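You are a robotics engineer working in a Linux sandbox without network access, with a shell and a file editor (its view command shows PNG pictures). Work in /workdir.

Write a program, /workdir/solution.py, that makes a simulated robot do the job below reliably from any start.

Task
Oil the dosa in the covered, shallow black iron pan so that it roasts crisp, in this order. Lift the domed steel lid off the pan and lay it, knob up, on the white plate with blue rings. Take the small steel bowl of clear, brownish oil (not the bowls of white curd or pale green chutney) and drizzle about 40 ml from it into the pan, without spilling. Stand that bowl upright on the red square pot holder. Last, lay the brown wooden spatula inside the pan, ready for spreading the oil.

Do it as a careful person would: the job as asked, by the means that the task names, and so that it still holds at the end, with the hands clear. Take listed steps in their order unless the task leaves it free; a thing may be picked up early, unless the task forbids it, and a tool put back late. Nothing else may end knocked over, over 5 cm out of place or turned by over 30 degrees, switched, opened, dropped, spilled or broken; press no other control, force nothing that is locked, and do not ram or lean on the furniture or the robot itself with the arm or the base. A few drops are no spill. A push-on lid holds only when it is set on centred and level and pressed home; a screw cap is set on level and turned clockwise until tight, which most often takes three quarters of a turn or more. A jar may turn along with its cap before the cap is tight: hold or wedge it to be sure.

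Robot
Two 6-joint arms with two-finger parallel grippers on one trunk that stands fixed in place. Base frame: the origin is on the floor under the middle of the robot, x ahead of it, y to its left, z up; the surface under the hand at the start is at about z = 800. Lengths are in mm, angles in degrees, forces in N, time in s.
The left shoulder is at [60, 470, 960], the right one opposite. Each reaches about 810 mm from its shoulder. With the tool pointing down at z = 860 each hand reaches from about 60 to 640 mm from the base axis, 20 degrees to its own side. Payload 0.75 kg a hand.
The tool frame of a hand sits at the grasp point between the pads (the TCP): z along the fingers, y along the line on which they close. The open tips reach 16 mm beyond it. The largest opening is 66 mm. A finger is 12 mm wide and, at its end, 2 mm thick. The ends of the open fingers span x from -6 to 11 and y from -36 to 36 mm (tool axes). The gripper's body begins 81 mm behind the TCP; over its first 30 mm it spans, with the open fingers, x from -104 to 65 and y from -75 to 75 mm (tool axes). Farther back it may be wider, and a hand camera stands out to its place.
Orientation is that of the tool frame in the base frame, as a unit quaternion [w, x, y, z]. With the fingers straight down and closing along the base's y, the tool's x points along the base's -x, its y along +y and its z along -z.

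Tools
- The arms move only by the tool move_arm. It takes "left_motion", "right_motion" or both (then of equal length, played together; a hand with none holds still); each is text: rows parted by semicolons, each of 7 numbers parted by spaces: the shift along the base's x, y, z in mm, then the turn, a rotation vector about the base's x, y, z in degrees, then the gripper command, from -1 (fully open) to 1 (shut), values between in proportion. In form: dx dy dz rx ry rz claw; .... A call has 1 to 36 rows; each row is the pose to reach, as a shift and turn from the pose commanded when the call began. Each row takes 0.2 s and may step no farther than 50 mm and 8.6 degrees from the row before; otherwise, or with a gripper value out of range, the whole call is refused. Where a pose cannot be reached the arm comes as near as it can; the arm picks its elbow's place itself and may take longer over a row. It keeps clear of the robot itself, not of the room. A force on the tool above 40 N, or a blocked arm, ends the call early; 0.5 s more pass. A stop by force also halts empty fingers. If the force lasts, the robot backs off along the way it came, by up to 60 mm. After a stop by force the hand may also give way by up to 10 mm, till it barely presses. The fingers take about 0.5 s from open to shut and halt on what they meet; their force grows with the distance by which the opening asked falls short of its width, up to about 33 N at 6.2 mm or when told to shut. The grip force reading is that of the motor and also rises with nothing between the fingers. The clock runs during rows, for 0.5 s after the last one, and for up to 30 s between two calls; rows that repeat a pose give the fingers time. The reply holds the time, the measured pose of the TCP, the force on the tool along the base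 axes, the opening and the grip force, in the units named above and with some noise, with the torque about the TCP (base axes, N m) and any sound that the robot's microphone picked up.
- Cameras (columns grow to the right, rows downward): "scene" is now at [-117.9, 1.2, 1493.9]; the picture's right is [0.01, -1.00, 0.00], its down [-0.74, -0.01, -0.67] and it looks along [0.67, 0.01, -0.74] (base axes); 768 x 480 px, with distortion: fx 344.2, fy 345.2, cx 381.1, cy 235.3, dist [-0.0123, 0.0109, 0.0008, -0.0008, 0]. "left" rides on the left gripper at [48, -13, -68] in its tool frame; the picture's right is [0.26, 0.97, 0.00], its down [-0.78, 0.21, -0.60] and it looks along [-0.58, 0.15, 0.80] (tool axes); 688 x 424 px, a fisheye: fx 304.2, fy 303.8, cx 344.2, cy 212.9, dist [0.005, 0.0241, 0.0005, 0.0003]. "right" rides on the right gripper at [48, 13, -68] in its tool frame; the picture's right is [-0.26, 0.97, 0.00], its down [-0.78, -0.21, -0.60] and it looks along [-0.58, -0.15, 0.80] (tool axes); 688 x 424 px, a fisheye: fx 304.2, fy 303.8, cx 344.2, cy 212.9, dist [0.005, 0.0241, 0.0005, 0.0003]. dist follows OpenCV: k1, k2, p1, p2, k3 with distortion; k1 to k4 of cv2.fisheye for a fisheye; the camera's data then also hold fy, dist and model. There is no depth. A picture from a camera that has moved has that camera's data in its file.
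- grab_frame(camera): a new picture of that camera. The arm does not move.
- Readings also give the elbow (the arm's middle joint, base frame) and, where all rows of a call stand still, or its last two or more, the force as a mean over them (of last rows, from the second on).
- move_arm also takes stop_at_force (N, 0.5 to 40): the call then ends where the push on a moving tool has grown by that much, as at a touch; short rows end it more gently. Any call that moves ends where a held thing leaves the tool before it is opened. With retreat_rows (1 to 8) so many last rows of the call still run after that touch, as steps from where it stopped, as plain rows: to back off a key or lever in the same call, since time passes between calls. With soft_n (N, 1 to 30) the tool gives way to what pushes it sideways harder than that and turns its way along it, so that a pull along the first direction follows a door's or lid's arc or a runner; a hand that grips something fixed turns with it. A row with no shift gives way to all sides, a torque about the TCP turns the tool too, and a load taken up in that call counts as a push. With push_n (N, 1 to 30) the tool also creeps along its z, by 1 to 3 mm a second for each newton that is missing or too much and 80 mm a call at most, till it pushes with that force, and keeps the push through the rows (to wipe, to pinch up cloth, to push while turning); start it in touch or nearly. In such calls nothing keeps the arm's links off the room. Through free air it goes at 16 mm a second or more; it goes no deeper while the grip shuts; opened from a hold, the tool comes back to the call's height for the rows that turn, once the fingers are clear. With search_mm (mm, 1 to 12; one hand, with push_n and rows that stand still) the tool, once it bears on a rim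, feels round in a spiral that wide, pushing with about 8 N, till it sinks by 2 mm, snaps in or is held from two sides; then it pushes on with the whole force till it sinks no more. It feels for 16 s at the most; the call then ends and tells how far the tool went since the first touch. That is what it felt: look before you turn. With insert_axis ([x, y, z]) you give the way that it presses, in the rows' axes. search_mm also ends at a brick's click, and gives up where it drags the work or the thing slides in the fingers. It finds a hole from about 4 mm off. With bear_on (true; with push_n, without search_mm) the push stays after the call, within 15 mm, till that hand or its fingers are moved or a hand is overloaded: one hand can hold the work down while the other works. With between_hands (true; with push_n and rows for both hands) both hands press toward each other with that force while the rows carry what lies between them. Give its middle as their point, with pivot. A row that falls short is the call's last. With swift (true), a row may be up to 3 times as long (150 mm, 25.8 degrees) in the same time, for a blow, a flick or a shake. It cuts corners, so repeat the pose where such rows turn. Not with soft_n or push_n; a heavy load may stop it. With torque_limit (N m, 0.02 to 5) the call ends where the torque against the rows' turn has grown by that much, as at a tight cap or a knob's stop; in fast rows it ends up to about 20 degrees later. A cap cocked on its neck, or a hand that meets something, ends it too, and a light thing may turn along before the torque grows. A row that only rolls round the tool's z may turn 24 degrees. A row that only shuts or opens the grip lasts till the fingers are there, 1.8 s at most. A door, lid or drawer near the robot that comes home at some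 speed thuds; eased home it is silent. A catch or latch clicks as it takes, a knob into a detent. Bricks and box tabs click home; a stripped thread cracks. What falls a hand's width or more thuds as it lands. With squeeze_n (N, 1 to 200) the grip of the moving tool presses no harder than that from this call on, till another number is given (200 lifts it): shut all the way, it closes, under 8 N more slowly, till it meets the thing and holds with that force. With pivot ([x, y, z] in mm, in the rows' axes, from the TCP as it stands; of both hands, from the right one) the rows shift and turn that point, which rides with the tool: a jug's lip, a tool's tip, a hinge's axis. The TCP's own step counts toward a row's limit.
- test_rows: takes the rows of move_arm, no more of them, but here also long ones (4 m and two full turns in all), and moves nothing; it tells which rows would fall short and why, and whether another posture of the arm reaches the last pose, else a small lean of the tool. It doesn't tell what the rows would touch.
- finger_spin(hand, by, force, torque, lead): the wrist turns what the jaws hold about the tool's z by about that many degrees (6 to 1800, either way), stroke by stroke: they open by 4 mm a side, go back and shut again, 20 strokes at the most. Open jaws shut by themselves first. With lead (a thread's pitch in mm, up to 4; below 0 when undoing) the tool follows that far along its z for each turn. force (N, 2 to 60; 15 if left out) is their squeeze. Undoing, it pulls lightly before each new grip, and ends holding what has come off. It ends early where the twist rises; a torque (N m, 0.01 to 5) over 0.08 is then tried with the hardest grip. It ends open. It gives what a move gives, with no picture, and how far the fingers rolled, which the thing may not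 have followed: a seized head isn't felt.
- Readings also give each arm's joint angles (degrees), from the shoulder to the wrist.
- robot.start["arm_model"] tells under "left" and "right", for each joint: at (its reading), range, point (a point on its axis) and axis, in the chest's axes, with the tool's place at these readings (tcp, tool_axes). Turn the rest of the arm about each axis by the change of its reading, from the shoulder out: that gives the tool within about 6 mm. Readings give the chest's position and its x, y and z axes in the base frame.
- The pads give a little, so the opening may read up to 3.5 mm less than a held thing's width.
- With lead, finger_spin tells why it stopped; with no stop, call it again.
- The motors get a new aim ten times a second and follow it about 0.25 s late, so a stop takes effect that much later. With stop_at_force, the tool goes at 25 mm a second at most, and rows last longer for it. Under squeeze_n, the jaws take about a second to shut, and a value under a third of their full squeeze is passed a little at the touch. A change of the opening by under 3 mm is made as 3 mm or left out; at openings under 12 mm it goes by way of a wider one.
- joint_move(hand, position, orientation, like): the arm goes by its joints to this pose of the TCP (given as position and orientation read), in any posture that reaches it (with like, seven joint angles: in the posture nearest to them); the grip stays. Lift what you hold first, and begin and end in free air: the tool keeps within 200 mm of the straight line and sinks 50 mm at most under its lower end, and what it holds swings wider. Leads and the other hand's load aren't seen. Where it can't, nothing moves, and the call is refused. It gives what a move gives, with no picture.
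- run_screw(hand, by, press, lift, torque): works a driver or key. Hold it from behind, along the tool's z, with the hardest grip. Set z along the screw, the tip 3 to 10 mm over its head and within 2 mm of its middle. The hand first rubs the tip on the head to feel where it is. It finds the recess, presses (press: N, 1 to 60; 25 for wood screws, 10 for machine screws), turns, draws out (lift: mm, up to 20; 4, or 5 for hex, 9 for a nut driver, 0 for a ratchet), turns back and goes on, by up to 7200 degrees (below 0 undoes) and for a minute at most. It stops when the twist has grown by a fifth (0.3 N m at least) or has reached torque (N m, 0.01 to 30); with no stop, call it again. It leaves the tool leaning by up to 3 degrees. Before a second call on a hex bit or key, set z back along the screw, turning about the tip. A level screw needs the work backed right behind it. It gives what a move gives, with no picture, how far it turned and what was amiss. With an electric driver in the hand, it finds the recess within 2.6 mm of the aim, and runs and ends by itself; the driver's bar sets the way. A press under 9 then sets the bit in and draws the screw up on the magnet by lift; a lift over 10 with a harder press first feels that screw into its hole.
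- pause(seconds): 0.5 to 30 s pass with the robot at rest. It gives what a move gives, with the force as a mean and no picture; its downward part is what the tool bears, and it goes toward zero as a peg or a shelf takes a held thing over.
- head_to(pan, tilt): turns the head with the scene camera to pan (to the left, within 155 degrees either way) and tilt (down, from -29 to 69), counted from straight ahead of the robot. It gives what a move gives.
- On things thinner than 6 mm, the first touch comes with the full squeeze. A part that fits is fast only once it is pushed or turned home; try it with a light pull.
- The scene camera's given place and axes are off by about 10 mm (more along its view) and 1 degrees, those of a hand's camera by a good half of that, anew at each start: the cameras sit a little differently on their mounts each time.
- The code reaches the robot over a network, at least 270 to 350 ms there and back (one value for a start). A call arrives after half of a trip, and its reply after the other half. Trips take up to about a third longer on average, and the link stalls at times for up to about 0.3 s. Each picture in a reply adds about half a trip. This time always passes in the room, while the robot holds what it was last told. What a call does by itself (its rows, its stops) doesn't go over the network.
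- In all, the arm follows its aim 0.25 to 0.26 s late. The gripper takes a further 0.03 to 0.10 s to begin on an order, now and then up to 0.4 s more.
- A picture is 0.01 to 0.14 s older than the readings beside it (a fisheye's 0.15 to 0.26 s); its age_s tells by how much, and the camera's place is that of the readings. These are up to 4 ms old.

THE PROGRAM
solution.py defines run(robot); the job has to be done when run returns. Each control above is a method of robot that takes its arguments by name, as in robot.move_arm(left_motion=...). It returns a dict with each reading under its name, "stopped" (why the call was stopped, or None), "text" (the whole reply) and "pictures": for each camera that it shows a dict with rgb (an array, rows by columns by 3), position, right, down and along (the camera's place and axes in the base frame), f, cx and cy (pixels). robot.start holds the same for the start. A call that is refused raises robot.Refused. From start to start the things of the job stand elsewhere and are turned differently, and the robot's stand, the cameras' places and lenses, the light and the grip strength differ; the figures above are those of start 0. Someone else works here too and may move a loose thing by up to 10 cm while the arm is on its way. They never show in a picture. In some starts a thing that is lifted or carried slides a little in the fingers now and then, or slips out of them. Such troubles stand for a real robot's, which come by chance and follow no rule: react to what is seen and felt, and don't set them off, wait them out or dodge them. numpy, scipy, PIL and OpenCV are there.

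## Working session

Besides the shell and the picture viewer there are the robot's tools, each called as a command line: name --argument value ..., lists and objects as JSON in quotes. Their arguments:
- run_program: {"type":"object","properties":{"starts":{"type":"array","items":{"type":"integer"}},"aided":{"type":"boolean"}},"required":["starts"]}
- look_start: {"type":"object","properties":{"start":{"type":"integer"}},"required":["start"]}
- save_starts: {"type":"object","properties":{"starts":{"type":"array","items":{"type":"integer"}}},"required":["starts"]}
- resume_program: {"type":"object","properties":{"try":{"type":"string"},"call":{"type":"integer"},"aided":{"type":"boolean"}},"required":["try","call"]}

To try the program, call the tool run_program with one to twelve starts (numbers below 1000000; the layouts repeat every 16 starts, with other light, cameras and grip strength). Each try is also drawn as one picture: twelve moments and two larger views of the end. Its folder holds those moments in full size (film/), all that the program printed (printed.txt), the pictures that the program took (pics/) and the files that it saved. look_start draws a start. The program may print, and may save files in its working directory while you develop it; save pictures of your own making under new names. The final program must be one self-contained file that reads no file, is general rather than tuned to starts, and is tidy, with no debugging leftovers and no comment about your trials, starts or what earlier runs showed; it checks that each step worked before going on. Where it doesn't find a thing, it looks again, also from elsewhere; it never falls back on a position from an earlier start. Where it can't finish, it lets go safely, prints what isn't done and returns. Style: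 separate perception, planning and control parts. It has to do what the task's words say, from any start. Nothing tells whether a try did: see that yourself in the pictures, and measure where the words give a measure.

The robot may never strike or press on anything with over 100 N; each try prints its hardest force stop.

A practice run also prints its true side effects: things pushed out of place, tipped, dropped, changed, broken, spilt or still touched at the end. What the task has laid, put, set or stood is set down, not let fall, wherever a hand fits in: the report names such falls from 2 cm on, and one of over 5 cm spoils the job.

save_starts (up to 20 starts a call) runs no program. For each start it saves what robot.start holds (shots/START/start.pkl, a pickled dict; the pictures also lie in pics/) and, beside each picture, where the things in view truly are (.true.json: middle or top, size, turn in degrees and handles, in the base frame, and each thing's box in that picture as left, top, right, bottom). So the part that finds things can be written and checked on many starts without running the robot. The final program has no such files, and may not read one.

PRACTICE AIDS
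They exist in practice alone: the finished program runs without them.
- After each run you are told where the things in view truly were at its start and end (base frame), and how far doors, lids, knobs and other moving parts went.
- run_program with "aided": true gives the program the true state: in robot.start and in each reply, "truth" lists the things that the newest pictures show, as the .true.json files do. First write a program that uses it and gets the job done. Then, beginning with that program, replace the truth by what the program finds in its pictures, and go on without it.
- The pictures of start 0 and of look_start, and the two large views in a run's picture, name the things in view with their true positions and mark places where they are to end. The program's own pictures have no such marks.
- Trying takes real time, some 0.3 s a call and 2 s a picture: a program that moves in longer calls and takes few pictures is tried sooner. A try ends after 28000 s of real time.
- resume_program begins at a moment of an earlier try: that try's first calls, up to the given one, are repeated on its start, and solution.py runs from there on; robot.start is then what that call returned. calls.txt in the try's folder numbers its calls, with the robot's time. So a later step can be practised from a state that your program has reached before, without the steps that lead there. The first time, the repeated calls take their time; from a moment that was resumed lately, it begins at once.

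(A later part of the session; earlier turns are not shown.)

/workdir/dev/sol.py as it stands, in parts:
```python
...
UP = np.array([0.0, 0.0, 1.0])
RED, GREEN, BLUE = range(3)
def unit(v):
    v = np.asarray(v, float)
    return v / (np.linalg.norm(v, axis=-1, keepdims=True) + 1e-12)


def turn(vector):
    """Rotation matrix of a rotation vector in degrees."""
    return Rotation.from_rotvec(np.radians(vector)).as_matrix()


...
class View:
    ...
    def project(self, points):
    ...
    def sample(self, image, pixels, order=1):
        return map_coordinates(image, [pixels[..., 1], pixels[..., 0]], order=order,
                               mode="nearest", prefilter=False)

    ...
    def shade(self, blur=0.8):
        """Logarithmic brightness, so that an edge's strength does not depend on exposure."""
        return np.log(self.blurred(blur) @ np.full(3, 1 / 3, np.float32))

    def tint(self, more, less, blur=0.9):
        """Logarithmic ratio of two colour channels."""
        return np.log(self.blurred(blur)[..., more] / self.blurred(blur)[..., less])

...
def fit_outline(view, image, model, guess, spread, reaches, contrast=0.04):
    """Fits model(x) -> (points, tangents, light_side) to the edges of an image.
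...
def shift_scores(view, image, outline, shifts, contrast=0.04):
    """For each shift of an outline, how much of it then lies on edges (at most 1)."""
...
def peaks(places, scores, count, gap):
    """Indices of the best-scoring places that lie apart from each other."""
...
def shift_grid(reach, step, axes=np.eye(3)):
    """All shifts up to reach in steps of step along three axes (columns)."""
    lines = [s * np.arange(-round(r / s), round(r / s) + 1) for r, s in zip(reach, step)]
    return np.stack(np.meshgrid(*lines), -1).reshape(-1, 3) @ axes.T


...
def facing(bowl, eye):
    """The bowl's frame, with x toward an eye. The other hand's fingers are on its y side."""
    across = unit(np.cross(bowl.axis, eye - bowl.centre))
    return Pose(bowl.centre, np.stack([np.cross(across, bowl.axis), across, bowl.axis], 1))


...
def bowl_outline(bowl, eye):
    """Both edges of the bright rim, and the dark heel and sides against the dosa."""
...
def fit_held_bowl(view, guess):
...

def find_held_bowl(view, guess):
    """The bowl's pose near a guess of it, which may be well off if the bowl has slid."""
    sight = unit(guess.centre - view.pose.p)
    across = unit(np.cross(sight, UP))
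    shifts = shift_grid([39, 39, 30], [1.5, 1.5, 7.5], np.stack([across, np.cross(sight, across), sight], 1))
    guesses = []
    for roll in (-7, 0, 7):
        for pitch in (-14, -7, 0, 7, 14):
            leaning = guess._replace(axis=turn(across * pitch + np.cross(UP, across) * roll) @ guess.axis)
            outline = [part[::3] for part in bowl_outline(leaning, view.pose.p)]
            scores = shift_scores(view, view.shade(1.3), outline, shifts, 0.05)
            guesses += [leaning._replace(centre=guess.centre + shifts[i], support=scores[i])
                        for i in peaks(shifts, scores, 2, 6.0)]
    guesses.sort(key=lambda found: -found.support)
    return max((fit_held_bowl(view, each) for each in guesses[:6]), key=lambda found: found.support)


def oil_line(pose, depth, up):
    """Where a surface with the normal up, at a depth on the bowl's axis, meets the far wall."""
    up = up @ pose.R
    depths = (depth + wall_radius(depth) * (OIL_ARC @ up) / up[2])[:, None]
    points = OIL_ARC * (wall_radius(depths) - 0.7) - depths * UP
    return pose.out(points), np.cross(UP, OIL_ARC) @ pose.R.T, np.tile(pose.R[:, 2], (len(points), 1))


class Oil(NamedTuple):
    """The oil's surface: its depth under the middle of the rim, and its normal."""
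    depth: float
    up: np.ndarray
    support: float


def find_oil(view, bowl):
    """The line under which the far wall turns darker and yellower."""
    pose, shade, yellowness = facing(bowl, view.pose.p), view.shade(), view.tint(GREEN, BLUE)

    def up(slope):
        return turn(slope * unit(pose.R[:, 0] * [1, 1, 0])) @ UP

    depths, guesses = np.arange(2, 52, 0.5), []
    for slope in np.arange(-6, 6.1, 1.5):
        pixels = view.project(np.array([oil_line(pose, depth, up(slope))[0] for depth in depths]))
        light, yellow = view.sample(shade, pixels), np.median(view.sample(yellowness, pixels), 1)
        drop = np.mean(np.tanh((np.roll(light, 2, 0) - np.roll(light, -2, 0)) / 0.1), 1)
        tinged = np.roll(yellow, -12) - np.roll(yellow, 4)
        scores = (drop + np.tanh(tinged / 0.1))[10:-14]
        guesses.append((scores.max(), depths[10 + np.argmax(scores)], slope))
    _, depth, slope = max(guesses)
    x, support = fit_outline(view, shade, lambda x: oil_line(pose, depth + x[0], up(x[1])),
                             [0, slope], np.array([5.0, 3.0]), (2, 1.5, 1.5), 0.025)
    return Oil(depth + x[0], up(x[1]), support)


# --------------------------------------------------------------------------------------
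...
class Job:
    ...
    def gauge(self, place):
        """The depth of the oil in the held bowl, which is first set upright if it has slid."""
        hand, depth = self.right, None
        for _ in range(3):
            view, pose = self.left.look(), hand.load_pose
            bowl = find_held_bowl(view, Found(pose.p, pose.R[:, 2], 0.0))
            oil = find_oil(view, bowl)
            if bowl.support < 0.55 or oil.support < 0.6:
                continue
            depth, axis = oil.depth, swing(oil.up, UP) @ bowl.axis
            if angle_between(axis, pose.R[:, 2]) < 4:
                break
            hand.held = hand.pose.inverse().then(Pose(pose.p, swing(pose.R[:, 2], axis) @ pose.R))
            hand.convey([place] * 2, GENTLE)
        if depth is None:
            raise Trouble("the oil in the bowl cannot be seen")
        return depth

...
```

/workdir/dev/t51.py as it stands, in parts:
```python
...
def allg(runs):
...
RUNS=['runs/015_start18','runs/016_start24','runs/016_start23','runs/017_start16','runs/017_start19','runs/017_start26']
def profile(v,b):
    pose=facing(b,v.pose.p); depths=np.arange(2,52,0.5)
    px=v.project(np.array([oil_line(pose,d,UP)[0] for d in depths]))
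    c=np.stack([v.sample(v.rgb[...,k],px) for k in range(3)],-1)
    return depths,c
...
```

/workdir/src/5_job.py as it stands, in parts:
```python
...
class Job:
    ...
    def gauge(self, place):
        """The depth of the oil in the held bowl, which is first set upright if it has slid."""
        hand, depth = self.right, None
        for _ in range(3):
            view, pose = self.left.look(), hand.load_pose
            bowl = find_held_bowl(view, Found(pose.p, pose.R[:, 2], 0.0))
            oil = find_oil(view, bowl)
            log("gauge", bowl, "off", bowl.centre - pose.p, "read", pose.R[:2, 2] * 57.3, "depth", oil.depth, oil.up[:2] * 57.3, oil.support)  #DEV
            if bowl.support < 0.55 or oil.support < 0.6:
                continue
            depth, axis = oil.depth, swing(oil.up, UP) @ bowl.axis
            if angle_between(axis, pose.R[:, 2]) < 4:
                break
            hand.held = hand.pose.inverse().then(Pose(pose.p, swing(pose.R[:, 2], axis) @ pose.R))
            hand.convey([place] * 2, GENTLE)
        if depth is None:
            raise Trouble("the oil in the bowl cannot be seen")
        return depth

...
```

```bash
cd /workdir && python3 - <<'E'
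p='src/2c_oil.py'; s=open(p).read()
a=s.index('def find_held_bowl'); b=s.index('def oil_line')
s=s[:a]+'''def find_held_bowl(view, guess):
    """The bowl's pose near a guess of it, which may be well off if the bowl has slid. Strong edges
    count most, since the polished wall is full of weak ones."""
    sight = unit(guess.centre - view.pose.p)
    across = unit(np.cross(sight, UP))
    axes = np.stack([across, np.cross(sight, across), sight], 1)
    shifts = shift_grid([39, 39, 35], [1.5, 1.5, 5], axes)
    guesses = []
    for roll, pitch, _ in shift_grid([7, 15, 0], [7, 5, 1]):
        leaning = guess._replace(axis=turn(across * pitch + np.cross(UP, across) * roll) @ guess.axis)
        outline = [part[::3] for part in bowl_outline(leaning, view.pose.p)]
        scores = shift_scores(view, view.shade(1.3), outline, shifts, 0.12)
        guesses += [leaning._replace(centre=guess.centre + shifts[i], support=scores[i])
                    for i in peaks(shifts, scores, 2, 6.0)]
    guesses.sort(key=lambda found: -found.support)
    return max((fit_held_bowl(view, each) for each in guesses[:8]), key=lambda found: shift_scores(
        view, view.shade(), bowl_outline(found, view.pose.p), np.zeros((1, 3)), 0.2)[0])


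'''+s[b:]
a=s.index('def find_oil')
s=s[:a]+'''def find_oil(view, bowl):
    """Where the oil begins, the far wall turns green: less red and less blue at once. Deeper
    down it only turns browner. Brightness tells little, as the wall mirrors the room."""
    pose, tints = facing(bowl, view.pose.p), (view.tint(GREEN, RED), view.tint(GREEN, BLUE))

    def up(slope):
        return turn(slope * unit(pose.R[:, 0] * [1, 1, 0])) @ UP

    depths, guesses = np.arange(2, 52, 0.5), []
    for slope in np.arange(-6, 6.1, 1.5):
        pixels = view.project(np.array([oil_line(pose, depth, up(slope))[0] for depth in depths]))
        profiles = [np.mean(view.sample(tint, pixels), 1) for tint in tints]
        rise = np.min([profile[8:] - profile[:-8] for profile in profiles], 0)
        guesses.append((rise.max(), depths[5 + np.argmax(rise)], slope))
    tinge, depth, slope = max(guesses)
    x = fit_outline(view, sum(tints), lambda x: oil_line(pose, depth + x[0], up(x[1])),
                    [0, slope], np.array([5.0, 3.0]), (3, 2, 2), 0.015)[0]
    return Oil(depth + x[0], up(x[1]), tinge)


'''
s=s.replace('''    """The oil's surface: its depth under the middle of the rim, and its normal."""
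    depth: float
    up: np.ndarray
    support: float''','''    """The oil's surface: its depth under the middle of the rim, its normal, and how clearly
    the wall's colour changes there."""
    depth: float
    up: np.ndarray
    tinge: float''')
open(p,'w').write(s)
p='src/5_job.py'; s=open(p).read()
s=s.replace("oil.up[:2] * 57.3, oil.support)","oil.up[:2] * 57.3, oil.tinge)").replace("if bowl.support < 0.55 or oil.support < 0.6:","if bowl.support < 0.62 or oil.tinge < 0.025:")
open(p,'w').write(s)
E
cp dev/sol.py dev/sol_old.py; dev/build.sh dev; rm runs/*/gauges.pkl
cat > dev/t54.py <<'E'
from t51 import *
import sol_old
for d,n,b in allg(RUNS):
    v=lv(d,n); o=find_oil(v,b); p=sol_old.find_oil(v,b)
    pose=facing(b,v.pose.p); depths=np.arange(2,52,0.5); px=v.project(np.array([oil_line(pose,x,o.up)[0] for x in depths]))
    rise=np.min([(lambda q:q[8:]-q[:-8])(v.sample(t,px).mean(1)) for t in (v.tint(GREEN,RED),v.tint(GREEN,BLUE))],0)
    rise[np.abs(depths[5:-3]-o.depth)<4]=-1
    print(d[-2:],n,'sup %.2f'%b.support,'new %.2f'%o.depth,o.up[:2]*57.3,'tinge %.3f next %.3f'%(o.tinge,rise.max()),'| old %.2f'%p.depth,p.up[:2]*57.3,'diff %.2f'%(o.depth-p.depth))
E
time python3 -c "
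import sys; sys.path.insert(0,'dev'); exec(open('dev/t54.py').read())"
```

```text
18 v089 sup 0.82 new 17.17 [-0.1 -0. ] tinge 0.026 next 0.022 | old 21.63 [-0.4 -0. ] diff -4.46
18 v092 sup 0.78 new 20.09 [-0. -0.] tinge 0.054 next -0.007 | old 20.89 [0.6 0. ] diff -0.80
18 v101 sup 0.74 new 17.13 [-0.8 -0. ] tinge 0.050 next 0.049 | old 22.51 [0.6 0. ] diff -5.38
18 v110 sup 0.74 new 25.98 [-0. -0.] tinge 0.047 next 0.008 | old 26.19 [0.8 0.1] diff -0.21
18 v119 sup 0.75 new 28.19 [-0. -0.] tinge 0.049 next 0.002 | old 27.93 [0.6 0. ] diff 0.26
24 v090 sup 0.83 new 17.50 [0. 0.] tinge 0.047 next -0.005 | old 18.31 [-0.9 -0.1] diff -0.81
24 v099 sup 0.86 new 15.12 [0.2 0. ] tinge 0.045 next 0.042 | old 19.38 [-0.7 -0.1] diff -4.26
24 v108 sup 0.84 new 23.00 [0. 0.] tinge 0.042 next -0.001 | old 23.41 [-1.  -0.1] diff -0.41
24 v117 sup 0.83 new 25.50 [0. 0.] tinge 0.039 next 0.003 | old 25.69 [-0.9 -0.1] diff -0.19
23 v077 sup 0.80 new 15.33 [-0.6 -0.2] tinge 0.052 next 0.051 | old 19.70 [0.8 0.2] diff -4.37
23 v086 sup 0.83 new 22.00 [0. 0.] tinge 0.049 next -0.004 | old 22.38 [0.7 0.2] diff -0.38
23 v095 sup 0.79 new 32.41 [0.9 0.2] tinge 0.045 next 0.045 | old 27.38 [0.5 0.1] diff 5.03
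16 v140 sup 0.86 new 17.55 [0.6 0.2] tinge 0.048 next 0.048 | old 36.01 [1.  0.2] diff -18.47
16 v143 sup 0.88 new 21.50 [0. 0.] tinge 0.039 next 0.001 | old 22.00 [0.8 0.2] diff -0.50
16 v153 sup 0.87 new 18.48 [0.4 0.1] tinge 0.039 next 0.039 | old 23.30 [0.9 0.2] diff -4.82
16 v170 sup 0.82 new 27.00 [0. 0.] tinge 0.036 next -0.001 | old 27.18 [0.7 0.2] diff -0.18
16 v181 sup 0.85 new 27.00 [0. 0.] tinge 0.034 next 0.005 | old 27.28 [0.9 0.2] diff -0.28
16 v190 sup 0.88 new 27.00 [0. 0.] tinge 0.034 next 0.002 | old 27.33 [0.6 0.1] diff -0.33
19 v099 sup 0.78 new 15.60 [-2.5 -0.7] tinge 0.046 next 0.041 | old 34.23 [-1.3 -0.4] diff -18.63
19 v100 sup 0.77 new 14.58 [-1.8 -0.5] tinge 0.047 next 0.043 | old 32.80 [2.1 0.6] diff -18.22
19 v109 sup 0.75 new 38.23 [-0.3 -0.1] tinge 0.036 next 0.036 | old 33.77 [0.5 0.1] diff 4.47
19 v112 sup 0.85 new 33.70 [0.1 0. ] tinge 0.025 next 0.004 | old 33.82 [0.1 0. ] diff -0.12
19 v124 sup 0.84 new 36.85 [0.6 0.1] tinge 0.036 next 0.031 | old 33.62 [-0. -0.] diff 3.23
19 v133 sup 0.78 new 36.76 [0.6 0.2] tinge 0.034 next 0.032 | old 33.68 [-0.3 -0.1] diff 3.08
19 v142 sup 0.78 new 30.71 [-0.4 -0.1] tinge 0.031 next 0.030 | old 34.22 [-0.3 -0.1] diff -3.51
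19 v154 sup 0.79 new 38.49 [-0.6 -0.2] tinge 0.035 next 0.034 | old 34.33 [-0.8 -0.2] diff 4.16
26 v079 sup 0.83 new 15.88 [0.3 0.1] tinge 0.057 next 0.057 | old 37.40 [-0.4 -0.1] diff -21.51
26 v088 sup 0.79 new 40.84 [0.5 0.1] tinge 0.044 next 0.039 | old 37.77 [0.5 0.1] diff 3.06
26 v097 sup 0.77 new 43.93 [1.4 0.3] tinge 0.041 next 0.039 | old 40.46 [0.5 0.1] diff 3.46
26 v106 sup 0.81 new 39.04 [1.1 0.2] tinge 0.036 next 0.024 | old 42.52 [0.9 0.2] diff -3.48
26 v115 sup 0.77 new 45.86 [1.7 0.3] tinge 0.041 next 0.023 | old 42.53 [-0. -0.] diff 3.33
26 v124 sup 0.76 new 40.38 [1.  0.2] tinge 0.034 next 0.034 | old 44.95 [-4.7 -0.8] diff -4.57
26 v127 sup 0.85 new 50.89 [1.  0.1] tinge 0.048 next 0.048 | old 44.82 [-4.7 -0.5] diff 6.07
real	3m10.369s
user	3m5.557s
sys	0m4.130s
```

```bash
cd /workdir && wc -l src/*.py && cat src/1_geometry.py
```

```text
  212 src/1_geometry.py
  159 src/2a_fit.py
  243 src/2b_things.py
   98 src/2c_oil.py
   71 src/3a_arm.py
  168 src/3b_poses.py
  239 src/4_control.py
  353 src/5_job.py
 1543 total
"""Oil the dosa: lid onto the plate, 40 ml of oil into the pan, bowl onto the pot holder,
spatula into the pan. Lengths are in mm, angles in degrees, places in the base frame."""
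import copy
from itertools import islice
from typing import Callable, NamedTuple

import cv2
import numpy as np
from scipy.ndimage import map_coordinates, uniform_filter1d
from scipy.optimize import brentq, least_squares
from scipy.spatial.transform import Rotation

# --------------------------------------------------------------------------------------
# Geometry
# --------------------------------------------------------------------------------------
UP = np.array([0.0, 0.0, 1.0])
RED, GREEN, BLUE = range(3)


def unit(v):
    v = np.asarray(v, float)
    return v / (np.linalg.norm(v, axis=-1, keepdims=True) + 1e-12)


def turn(vector):
    """Rotation matrix of a rotation vector in degrees."""
    return Rotation.from_rotvec(np.radians(vector)).as_matrix()


def turn_vector(matrix):
    return np.degrees(Rotation.from_matrix(matrix).as_rotvec())


def angle_between(a, b):
    return float(np.degrees(np.arccos(np.clip(unit(a) @ unit(b), -1, 1))))


def toward(heading):
    """Level unit vector of a heading, counted from the base's x to the left."""
    return np.array([np.cos(np.radians(heading)), np.sin(np.radians(heading)), 0.0])


def arc(first, last, step=4.0):
    """Level unit vectors through a range of headings."""
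    return np.array([toward(heading) for heading in np.arange(first, last + 0.1, step)])


def swing(start, end):
    """The smallest rotation that takes one direction to another."""
    return turn(unit(np.cross(start, end)) * angle_between(start, end))


def heading_of(v):
    return float(np.degrees(np.arctan2(v[1], v[0])))


def wrap(angle):
    return (angle + 180) % 360 - 180


def at_height(point, z):
    return np.array([point[0], point[1], z], float)


def apart(a, b):
    """The distance between two points, seen from above."""
    return float(np.hypot(a[0] - b[0], a[1] - b[1]))


def box(xs, ys, zs):
    return np.array([(x, y, z) for x in xs for y in ys for z in zs], float)


def tool_axes(heading, lean):
    """Fingers leaning from straight down toward a heading, closing along a level line."""
    return turn([0, 0, heading]) @ turn([0, -lean, 0]) @ np.diag([-1.0, 1.0, -1.0])


def ring(centre, radius, axis=UP, count=72):
    """Points of a circle and the outward direction at each."""
    axis = unit(axis)
    a = unit(np.cross([0.0, 1.0, 0.0], axis))
    t = np.linspace(0, 2 * np.pi, count, endpoint=False)[:, None]
    outward = np.cos(t) * a + np.sin(t) * np.cross(axis, a)
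    return np.asarray(centre, float) + radius * outward, outward


class Pose(NamedTuple):
    """A frame: its origin and its axes as columns."""
    p: np.ndarray
    R: np.ndarray

    def out(self, local):
        return self.p + np.asarray(local, float) @ self.R.T

    def into(self, point):
        return (np.asarray(point, float) - self.p) @ self.R

    def shifted(self, by):
        return Pose(self.p + np.asarray(by, float), self.R)

    def turned(self, vector, about):
        R = turn(vector)
        return Pose(about + R @ (self.p - about), R @ self.R)

    def then(self, other):
        return Pose(self.out(other.p), self.R @ other.R)

    def inverse(self):
        return Pose(-self.p @ self.R, self.R.T)


def square_axes(columns):
    u, _, vt = np.linalg.svd(np.array(columns, float).T)
    return u @ vt


class View:
    """A picture with its lens and its camera's pose."""

    def __init__(self, picture):
        self.rgb = np.asarray(picture["rgb"], np.float32)
        self.pose = Pose(np.array(picture["position"], float),
                         square_axes([picture["right"], picture["down"], picture["along"]]))
        self.focal = np.array([picture["f"], picture.get("fy", picture["f"])])
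        self.middle = np.array([picture["cx"], picture["cy"]])
        self.dist = np.r_[np.ravel(picture.get("dist", [])), np.zeros(5)][:5]
        self.fisheye = picture.get("model") == "fisheye"
        self.blurs = {}
        self.hidden = np.zeros(self.rgb.shape[:2], bool)

    def seen_from(self, pose):
        other = copy.copy(self)
        other.pose = pose
        return other

    def project(self, points):
        x, y, z = np.moveaxis(self.pose.into(points), -1, 0)
        k = self.dist
        if self.fisheye:
            r = np.hypot(x, y) + 1e-9
            t = np.arctan2(r, z)
            gain = t * np.polyval([k[3], k[2], k[1], k[0], 1], t * t) / r
            u, v = x * gain, y * gain
        else:
            a, b = x / np.maximum(z, 1e-3), y / np.maximum(z, 1e-3)
            r2 = np.minimum(a * a + b * b, 9.0)
            gain = np.polyval([k[4], k[1], k[0], 1], r2)
            u = a * gain + 2 * k[2] * a * b + k[3] * (r2 + 2 * a * a)
            v = b * gain + k[2] * (r2 + 2 * b * b) + 2 * k[3] * a * b
        return np.stack([u, v], -1) * self.focal + self.middle

    def rays(self, pixels):
        """Unit directions, in the base frame, in which pixels look."""
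        pixels = np.asarray(pixels, float)
        aim = flat = (pixels - self.middle) / self.focal
        for _ in range(8):
            r = np.linalg.norm(flat, axis=-1, keepdims=True) + 1e-9
            local = (np.concatenate([flat * np.sin(r) / r, np.cos(r)], -1) if self.fisheye
                     else np.concatenate([flat, np.ones_like(r)], -1))
            flat = flat + aim - (self.project(self.pose.out(local)) - self.middle) / self.focal
        return unit(local @ self.pose.R.T)

    def on_level(self, pixels, z):
        """Where pixels meet the level plane at a height."""
        rays = self.rays(pixels)
        return self.pose.p + rays * ((z - self.pose.p[2]) / np.minimum(rays[..., 2:], -1e-3))

    def colours(self, points):
        pixels = self.project(points)
        return np.stack([self.sample(self.rgb[..., k], pixels) for k in range(3)], -1)

    def sample(self, image, pixels, order=1):
        return map_coordinates(image, [pixels[..., 1], pixels[..., 0]], order=order,
                               mode="nearest", prefilter=False)

    def shows(self, pixels):
        """Which pixels lie in the picture and are not covered by the hand's own fingers."""
        rows, cols = self.hidden.shape
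        u, v = np.round(np.moveaxis(np.clip(pixels, -9, 9999), -1, 0)).astype(int)
        inside = (u >= 2) & (u < cols - 2) & (v >= 2) & (v < rows - 2)
        return inside & ~self.hidden[np.clip(v, 0, rows - 1), np.clip(u, 0, cols - 1)]

    def blurred(self, blur):
        if blur not in self.blurs:
            self.blurs[blur] = cv2.GaussianBlur(self.rgb, (0, 0), blur) + 12
        return self.blurs[blur]

    def shade(self, blur=0.8):
        """Logarithmic brightness, so that an edge's strength does not depend on exposure."""
        return np.log(self.blurred(blur) @ np.full(3, 1 / 3, np.float32))

    def tint(self, more, less, blur=0.9):
        """Logarithmic ratio of two colour channels."""
        return np.log(self.blurred(blur)[..., more] / self.blurred(blur)[..., less])

    def typical(self, image, points, share=0.5):
        """A quantile of an image over those points that the picture shows."""
        pixels = self.project(points)
        values = self.sample(image, pixels)[self.shows(pixels)]
        return float(np.quantile(values, share)) if values.size else np.nan

    def without(self, *bodies):
        """The same view with the convex hulls of some sets of points hidden."""
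        other = copy.copy(self)
        mask = self.hidden.astype(np.uint8)
        for points in bodies:
            cv2.fillConvexPoly(mask, cv2.convexHull(self.project(points).astype(np.int32)), 1)
        other.hidden = mask > 0
        return other
```

```bash
cd /workdir && cat src/2a_fit.py src/2b_things.py
```

```text
# --------------------------------------------------------------------------------------
# Perception: fitting outlines to edges
# --------------------------------------------------------------------------------------
def outline_pixels(view, points, tangents, light_side):
    """Pixels of an outline and its unit normals in the picture, pointing to the light side."""
    pixels = view.project(points)
    along = unit(view.project(points + 0.2 * tangents) - pixels)
    normals = np.stack([-along[..., 1], along[..., 0]], -1)
    side = np.sum((view.project(points + 0.2 * light_side) - pixels) * normals, -1)
    return pixels, normals * np.where(side < 0, -1, 1)[..., None]


def nearest_edges(view, image, pixels, normals, reach):
    """The steepest rise of the image within reach along each normal, and its steepness."""
    steps = np.arange(-reach - 1, reach + 1.01, 0.5)
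    probes = pixels[:, None] + normals[:, None] * steps[None, :, None]
    profile = view.sample(image, probes)
    slope = (profile[:, 2:] - profile[:, :-2]) * view.shows(probes[:, 1:-1])
    steps = steps[1:-1]
    best = np.argmax((slope * (1 - 0.4 * (steps / (reach + 1)) ** 2))[:, 1:-1], 1) + 1
    rows = np.arange(len(best))
    before, peak, after = (slope[rows, best + k] for k in (-1, 0, 1))
    fine = np.clip(0.5 * (before - after) / np.minimum(before - 2 * peak + after, -1e-6), -1, 1)
    return pixels + normals * (steps[best] + 0.5 * fine)[:, None], peak


def fit_outline(view, image, model, guess, spread, reaches, contrast=0.04):
    """Fits model(x) -> (points, tangents, light_side) to the edges of an image.

    spread is how far each parameter is expected to lie from zero. Returns the parameters
    and the share of the visible outline that lies on an edge."""
    x = np.array(guess, float)
    support = 0.0
    for reach in reaches:
        pixels, normals = outline_pixels(view, *model(x))
        edges, steepness = nearest_edges(view, image, pixels, normals, reach)
        visible = view.shows(pixels)
        weight = np.clip(steepness / contrast - 0.3, 0, 1) * visible

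        def misfit(y):
            return np.sum((view.project(model(y)[0]) - edges) * normals, 1)

        for _ in range(3):
            w = weight / np.sqrt(1 + (misfit(x) / max(0.5, reach / 3)) ** 2)
            x = least_squares(lambda y: np.r_[w * misfit(y), y / spread], x, method="lm",
                              x_scale=spread, max_nfev=40).x
        support = np.sum(weight * (np.abs(misfit(x)) < 1.2)) / max(visible.sum(), 0.4 * len(edges))
    return x, float(support)


def shift_scores(view, image, outline, shifts, contrast=0.04):
    """For each shift of an outline, how much of it then lies on edges (at most 1)."""
    points, tangents, light_side = outline
    normals = outline_pixels(view, points, tangents, light_side)[1]
    slope_v, slope_u = np.gradient(image)
    scores = []
    for chunk in np.array_split(shifts, 1 + len(shifts) // 4000):
        pixels = view.project(points[None] + chunk[:, None])
        rise = (view.sample(slope_u, pixels, 0) * normals[:, 0]
                + view.sample(slope_v, pixels, 0) * normals[:, 1])
        visible = view.shows(pixels)
        scores.append(np.sum(np.tanh(rise / contrast) * visible, 1)
                      / np.maximum(visible.sum(1), 0.7 * len(points)))
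    return np.concatenate(scores)


def peaks(places, scores, count, gap):
    """Indices of the best-scoring places that lie apart from each other."""
    scores, found = np.array(scores, float), []
    while len(found) < count and np.isfinite(scores.max()):
        found.append(int(np.argmax(scores)))
        scores[np.linalg.norm(places - places[found[-1]], axis=1) < gap] = -np.inf
    return found


def shift_grid(reach, step, axes=np.eye(3)):
    """All shifts up to reach in steps of step along three axes (columns)."""
    lines = [s * np.arange(-round(r / s), round(r / s) + 1) for r, s in zip(reach, step)]
    return np.stack(np.meshgrid(*lines), -1).reshape(-1, 3) @ axes.T


class Found(NamedTuple):
    """A thing's place, with the share of its outline that was found in the picture."""
    centre: np.ndarray
    axis: np.ndarray
    support: float
    yaw: float = 0.0
    thing: "Thing" = None

    @property
    def pose(self):
        return Pose(self.centre, swing(UP, self.axis) @ turn([0, 0, self.yaw]))


# --------------------------------------------------------------------------------------
# Perception: where a hand's camera sits, told by the fingers' edges in its picture
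# --------------------------------------------------------------------------------------
FULL_OPENING = 66.0
STATED_MOUNT = {
    hand: Pose(np.array([47.6, 12.65 * s, -68.0]),
               square_axes([[-0.2562 * s, 0.9666, 0.0], [-0.7756, -0.2054 * s, -0.5969],
                            [-0.5769, -0.1533 * s, 0.8023]]))
    for hand, s in (("left", -1), ("right", 1))}
# Straight edges of one finger in tool axes, y counted outward from its gripping face.
FINGER_EDGES = (((8.2, 0, 16), (-1.8, 0, 16), 8),
                ((-1.8, 0, 16), (-23.6, 6.1, -45), 20),
                ((8.2, 1.9, 16), (13.8, 14.15, -12), 16))
FINGER_HULL = ((9, -1, 17), (-3, -1, 17), (9, 3, 17), (-25, 5, -45), (-37, 8, -75), (15, 16, -12),
               (25, 0, -35), (25, 32, -35), (-25, 40, -45), (25, 40, -60), (13, 5, -75))


def on_finger(point, side, opening):
    return np.asarray(point, float) * [1, side, 1] + [0, side * opening / 2, 0]


def finger_outline(opening):
    points, tangents, light_side = [], [], []
    for side in (1, -1):
        for start, end, count in FINGER_EDGES:
            a, b = on_finger(start, side, opening), on_finger(end, side, opening)
            edge = a + np.linspace(0.12, 0.9, count)[:, None] * (b - a)
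            points.append(edge)
            tangents.append(np.tile(unit(b - a), (count, 1)))
            light_side.append(unit(edge - on_finger((3, 4, -10), side, opening)))
    return np.vstack(points), np.vstack(tangents), np.vstack(light_side)


def finger_mask(view, mount, opening):
    """The pixels that a hand's own fingers and the lens's dark corners cover."""
    mask = np.zeros(view.hidden.shape, np.uint8)
    share = np.linspace(0, 1, 8)[:, None, None, None]
    for side in (1, -1):
        corners = on_finger(FINGER_HULL, side, opening)
        points = (corners[None, :, None] * share + corners[None, None] * (1 - share)).reshape(-1, 3)
        pixels = view.seen_from(mount).project(points)
        cv2.fillConvexPoly(mask, cv2.convexHull(pixels.astype(np.int32)), 1)
    v, u = np.indices(mask.shape)
    return (mask > 0) | (np.hypot(u - view.middle[0], v - view.middle[1]) > 335)


def measure_mount(view, hand, opening):
    """The camera's true pose in the tool frame, and how well the fingers' edges fit it."""
    stated = STATED_MOUNT[hand]
    local = view.seen_from(stated)
    points, tangents, light_side = outline = finger_outline(opening)
    shifts = shift_grid([16, 16, 32], [0.8, 0.8, 2.0], stated.R)
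    scores = shift_scores(local, view.shade(2.0), outline, shifts, 0.05)

    def model(x):
        R = turn(x[3:])
        return (points - stated.p + x[:3]) @ R.T + stated.p, tangents @ R.T, light_side @ R.T

    spread = np.array([9, 9, 9, 0.8, 0.8, 0.8])
    x, support = max((fit_outline(local, view.shade(), model, np.r_[shifts[i], 0, 0, 0], spread,
                                  (6, 3, 2, 1.5)) for i in peaks(shifts, scores, 4, 3.0)),
                     key=lambda fit: fit[1])
    return Pose(stated.p - x[:3], turn(x[3:]).T @ stated.R), support


# --------------------------------------------------------------------------------------
# Perception: the things of the job
# --------------------------------------------------------------------------------------
COUNTER = 800.0
WORKTOP = (at_height([500, -40], COUNTER), (380, 680))  # the middle and reach of a full search
COUNTER_POINTS = shift_grid([180, 560, 0], [20, 20, 1]) + [400, 0, COUNTER]
LID_RADIUS, LID_HEIGHT = 116.0, 824.0
KNOB_RADIUS, KNOB_RISE = 16.8, 56.5
BOWL_RADIUS, BOWL_DEPTH = 47.5, 61.0
HOLDER_THICKNESS = 12.0


def resampled(corners, count, density=(1, 1)):
    """Points on a closed polygon in the plane z = 0, spread with a density along x and along y."""
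    corners = np.vstack([corners, corners[:1]])
    run = np.r_[0, np.cumsum(np.linalg.norm(np.diff(corners, axis=0) * density, axis=1))]
    at = np.linspace(0, run[-1], count, endpoint=False)
    return np.stack([np.interp(at, run, corners[:, 0]), np.interp(at, run, corners[:, 1]), 0 * at], 1)


def circle(radius, z=0.0, count=96):
    return ring([0, 0, z], radius, count=count)[0]


def rounded_square(half, corner):
    points = circle(corner)
    return resampled((points + np.sign(points + 1e-6) * (half - corner))[:, :2], 96)


def mirrored(side):
    side = np.array(side, float)
    return resampled(np.vstack([side * [1, -1], side[::-1]]), 120, (1, 4))


class Thing(NamedTuple):
    """How a thing looks: its outline (anticlockwise) at its height, the turn after which that
    repeats, the image in which it is lighter than its ground, and a test of its colours.
    bulk encloses the whole thing."""
    name: str
    outline: np.ndarray
    height: float
    image: Callable
    looks_right: Callable
    contrast: float
    least_support: float = 0.5
    period: float = 0.0
    rounding: float = 0.0
    bulk: np.ndarray = None

    def known(self):
        """The thing close to where it is known to be: its outline then is enough."""
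        return self._replace(looks_right=lambda view, pose: True, least_support=0.6)

    def edges(self, pose, eye=None):
        """The outline's points, tangents and inward directions, as it shows to an eye."""
        tangents = unit(np.gradient(self.outline, axis=0)) @ pose.R.T
        points, inward = pose.out(self.outline), np.cross(pose.R[:, 2], tangents)
        if eye is not None:
            grazed = unit(np.cross(tangents, eye - points))
            points = points + self.rounding * (inward + grazed)
        return points, tangents, inward


def step_across(view, image, pose, inner, outer):
    return view.typical(image, pose.out(inner)) - view.typical(image, pose.out(outer))


def is_ringed_plate(view, pose):
    blueness = view.tint(BLUE, RED, 0.5)
    rings = max(step_across(view, blueness, pose, circle(r), circle(128 if r < 120 else 90))
                for r in range(98, 126, 2))
    return step_across(view, view.shade(), pose, circle(114), circle(142)) > 0.8 and rings > 0.0


def has_knob(view, pose):
    return step_across(view, view.shade(), pose, circle(6, KNOB_RISE), circle(70, 25)) < -0.45


def crowns_dome(view, pose):
    """A dark knob with bright, colourless steel all round it."""
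    dome = pose.out(np.vstack([circle(60, -28), circle(80, -36), circle(100, -46)]))
    shade, tint = view.shade(), view.tint(RED, GREEN)
    return (view.typical(shade, dome, 0.05) - view.typical(shade, pose.out(circle(7))) > 0.3
            and view.typical(tint, dome) - view.typical(tint, COUNTER_POINTS) < 0.1)


def is_red(view, pose):
    return step_across(view, view.tint(RED, GREEN), pose, circle(52), circle(100)) > 0.45


def steps_to_handle(view, image, pose):
    """By how much the image is lighter on the spatula's handle than on either side of it."""
    handle = np.linspace([-75, 0, 0], [75, 0, 0], 30)
    return [step_across(view, image, pose, handle, handle + [0, aside, 0]) for aside in (-24, 24)]


def is_wooden(view, pose):
    return all(0.08 < step < 0.6 for step in steps_to_handle(view, brownness(view), pose))


def holds_oil(view, pose):
    """Yellow-brown where the bowl's floor shows, yellower there than the far wall and the
    outside, and darker than curd or chutney would be."""
    nearer = unit(view.pose.p - pose.p) * [1, 1, 0]
    floor, far_wall, outside = (pose.p + circle(r) + nearer * d for r, d in ((15, 28), (5, -46), (6, 80)))
    yellowness, shade = view.tint(RED, BLUE), view.shade()
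    plain = max(view.typical(yellowness, far_wall), view.typical(yellowness, outside))
    return (view.typical(yellowness, floor, 0.7) - plain > 0.1
            and abs(view.typical(view.tint(RED, GREEN), floor) - 0.1) < 0.25
            and view.typical(shade, pose.out(circle(30))) - view.typical(shade, COUNTER_POINTS) < 0.8)


def is_dosa(view, pose):
    return (step_across(view, view.tint(RED, BLUE), pose, circle(70), circle(110, 10)) > 0.2
            and step_across(view, view.tint(RED, GREEN), pose, circle(70), circle(110, 10)) < 0.45
            and step_across(view, view.shade(), pose, circle(70), circle(110, 10)) > 0.5)


def redness(view):
    """How much redder than the counter, up to the dull red of the pot holder's piping."""
    red, green = view.blurred(0.8)[..., RED], view.blurred(0.8)[..., GREEN]
    excess = red - green - view.typical(red - green, COUNTER_POINTS)
    return np.clip(excess / view.typical(green, COUNTER_POINTS), 0, 0.6)


def brownness(view):
    """Reddish but not yellowish: wood stands out from the oiled dosa as well as from the pan."""
    return view.tint(RED, GREEN) - 0.22 * view.tint(GREEN, BLUE)


def darkness(view):
    return -view.shade()


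def glints(view):
    """Thin bright lines, such as a steel rim, in the colour that the pot holder lacks."""
    return cv2.morphologyEx(np.log(view.blurred(0.6)[..., GREEN]), cv2.MORPH_TOPHAT, np.ones((5, 5)))


def whiteness(view):
    """Brightness without thin dark lines, such as the plate's rings."""
    return cv2.morphologyEx(view.shade(), cv2.MORPH_CLOSE,
                            cv2.getStructuringElement(cv2.MORPH_ELLIPSE, (7, 7)))


PLATE = Thing("plate", circle(130), 823, whiteness, is_ringed_plate, 0.12, 0.6)
LID = Thing("lid", circle(LID_RADIUS), LID_HEIGHT, View.shade, has_knob, 0.08, 0.6)
KNOB = Thing("lid's knob", circle(KNOB_RADIUS, count=48), LID_HEIGHT + KNOB_RISE, darkness,
             crowns_dome, 0.1, rounding=4.0,
             bulk=np.vstack([circle(LID_RADIUS + 3, -KNOB_RISE), circle(75, -25), circle(20, 3)]))
BOWL = Thing("oil bowl", circle(BOWL_RADIUS), COUNTER + BOWL_DEPTH, View.shade, holds_oil, 0.05,
             bulk=np.vstack([circle(BOWL_RADIUS + 4), circle(44, -BOWL_DEPTH)]))
DOSA = Thing("pan with the dosa", circle(94), 806, View.shade, is_dosa, 0.12, 0.3)
HOLDER = Thing("pot holder", rounded_square(75, 38), 807, redness, is_red, 0.08, 0.7, period=90, rounding=4.0)
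SPATULA = Thing("spatula", mirrored([(-113, 5), (-50, 6.5), (53, 7.5), (78, 16.5), (108, 19), (113, 15)]),
                807, redness, is_wooden, 0.03, 0.65, period=360, rounding=5.0,
                bulk=box((-118, 118), (-22, 22), (-8, 8)))
STANDING_BOWL = BOWL.known()._replace(outline=circle(48.5), height=BOWL.height + HOLDER_THICKNESS,
                                      image=glints)
LAID_SPATULA = SPATULA._replace(height=820, image=brownness, contrast=0.02)
# What the head sees of them past the right hand.
HELD_BOWL = STANDING_BOWL._replace(outline=48.5 * arc(-20, 116, 2))
HELD_SPATULA = LAID_SPATULA.known()._replace(least_support=0.45)


def likely_places(view, image, thing, near, reach, yaw):
    """Places and turns at which a thing's outline matches the picture, seen from above."""
    step = 2.0
    half = int(np.abs(thing.outline).max() * 1.3 / step) + 2
    xs, ys = (np.arange(-r - half * step, r + half * step, step) for r in reach)
    places = np.stack(np.meshgrid(xs, ys, 0.0, indexing="ij"), -1)[:, :, 0] + near
    pixels = view.project(places)
    seen = cv2.erode(view.shows(pixels).astype(np.float32), np.ones((3, 3)))
    slopes = np.gradient(cv2.GaussianBlur(view.sample(image, pixels), (0, 0), 1.2))
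    size = np.hypot(*slopes) + 1e-6
    layers = [slope * seen * np.tanh(size / (0.6 * thing.contrast)) / size for slope in slopes] + [seen]
    yaws = np.arange(0, max(thing.period, 1), 6.0) if yaw is None else yaw + np.arange(-24, 25, 4.0)
    scores = []
    for each in yaws:
        points, _, inward = thing.edges(Pose(np.zeros(3), turn([0, 0, each])))
        cells = tuple(np.round(points[:, :2] / step).astype(int).T + half)
        sums = []
        for layer, weight in zip(layers, (inward[:, 0], inward[:, 1], 1.0)):
            kernel = np.zeros((2 * half + 1,) * 2, np.float32)
            np.add.at(kernel, cells, weight)
            sums.append(cv2.filter2D(layer, -1, kernel)[half:-half, half:-half])
        scores.append((sums[0] + sums[1]) / np.maximum(sums[2], 0.45 * len(points)))
    places = places[half:-half, half:-half].reshape(-1, 3)
    best, turns = np.max(scores, 0).ravel(), yaws[np.argmax(scores, 0).ravel()]
    return [Found(places[i], UP, best[i], turns[i]) for i in peaks(places, best, 200, 20.0)
            if best[i] > 0.15]


def fit_thing(view, image, thing, guess, reaches, tilt=2.0):
    """Fits a thing's outline. A hand's view tells its distance and tilt as well; from the head,
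    its distance is better taken from the height at which it lies."""
    sight = unit(guess.centre - view.pose.p)
    spread = np.array([30, 30, 10, tilt, tilt, 5] if view.fisheye else [30, 30, 12, 0.3, 0.3, 5])

    def placed(x):
        return Found(guess.centre + [x[0], x[1], 0] + x[2] * sight, turn([x[3], x[4], 0]) @ guess.axis,
                     0.0, guess.yaw + x[5] * (thing.period > 0), thing)

    x, support = fit_outline(view, image, lambda x: thing.edges(placed(x).pose, view.pose.p),
                             np.zeros(6), spread, reaches, thing.contrast)
    return placed(x * [1, 1, view.fisheye, 1, 1, 1])._replace(support=support)


def follow_up(view, thing, guess, reach, tilt=3.0):
    """The best fit of a thing near a guess in a hand's view; reach is across and along the sight."""
    sight = unit(guess.centre - view.pose.p)
    across = unit(np.cross(sight, guess.axis + [0.01, 0.0, 0.0]))
    distance = np.linalg.norm(guess.centre - view.pose.p)
    step = max(2.2 * distance / view.focal[0], reach[0] / 24)
    steps = [step, step, step * distance / np.abs(thing.outline).max()]
    shifts = shift_grid([reach[0], *reach], steps, np.stack([across, np.cross(sight, across), sight], 1))
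    image = thing.image(view)
    coarse = cv2.GaussianBlur(image, (0, 0), 1.0)
    guesses = []
    for lean in (-tilt, 0, tilt):
        leaning = guess._replace(axis=turn(across * lean) @ guess.axis)
        outline = [part[::2] for part in thing.edges(leaning.pose, view.pose.p)]
        scores = shift_scores(view, coarse, outline, shifts, thing.contrast)
        guesses += [leaning._replace(centre=guess.centre + shifts[i], support=scores[i])
                    for i in peaks(shifts, scores, 3, 3 * step)]
    guesses.sort(key=lambda found: -found.support)
    return max((fit_thing(view, image, thing, each, (5, 3.5, 2.5, 1.5), tilt) for each in guesses[:5]),
               key=lambda found: found.support)


def find(view, thing, near=WORKTOP[0], reach=WORKTOP[1], yaw=None):
    """The best place within reach of a point at which the picture shows a thing, or None."""
    image = thing.image(view)
    places = likely_places(view, image, thing, at_height(near, thing.height), reach, yaw)
    alike = (place for place in places if thing.looks_right(view, place.pose))
    reaches = (10, 6, 4, 2.5, 1.5) if view.fisheye else (5, 3, 2, 1.5)
    fits = [fit_thing(view, image, thing, place, reaches) for place in islice(alike, 6)]
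    for found in sorted(fits, key=lambda fit: -fit.support):
        if found.support >= thing.least_support and thing.looks_right(view, found.pose):
            return found
    return None
```

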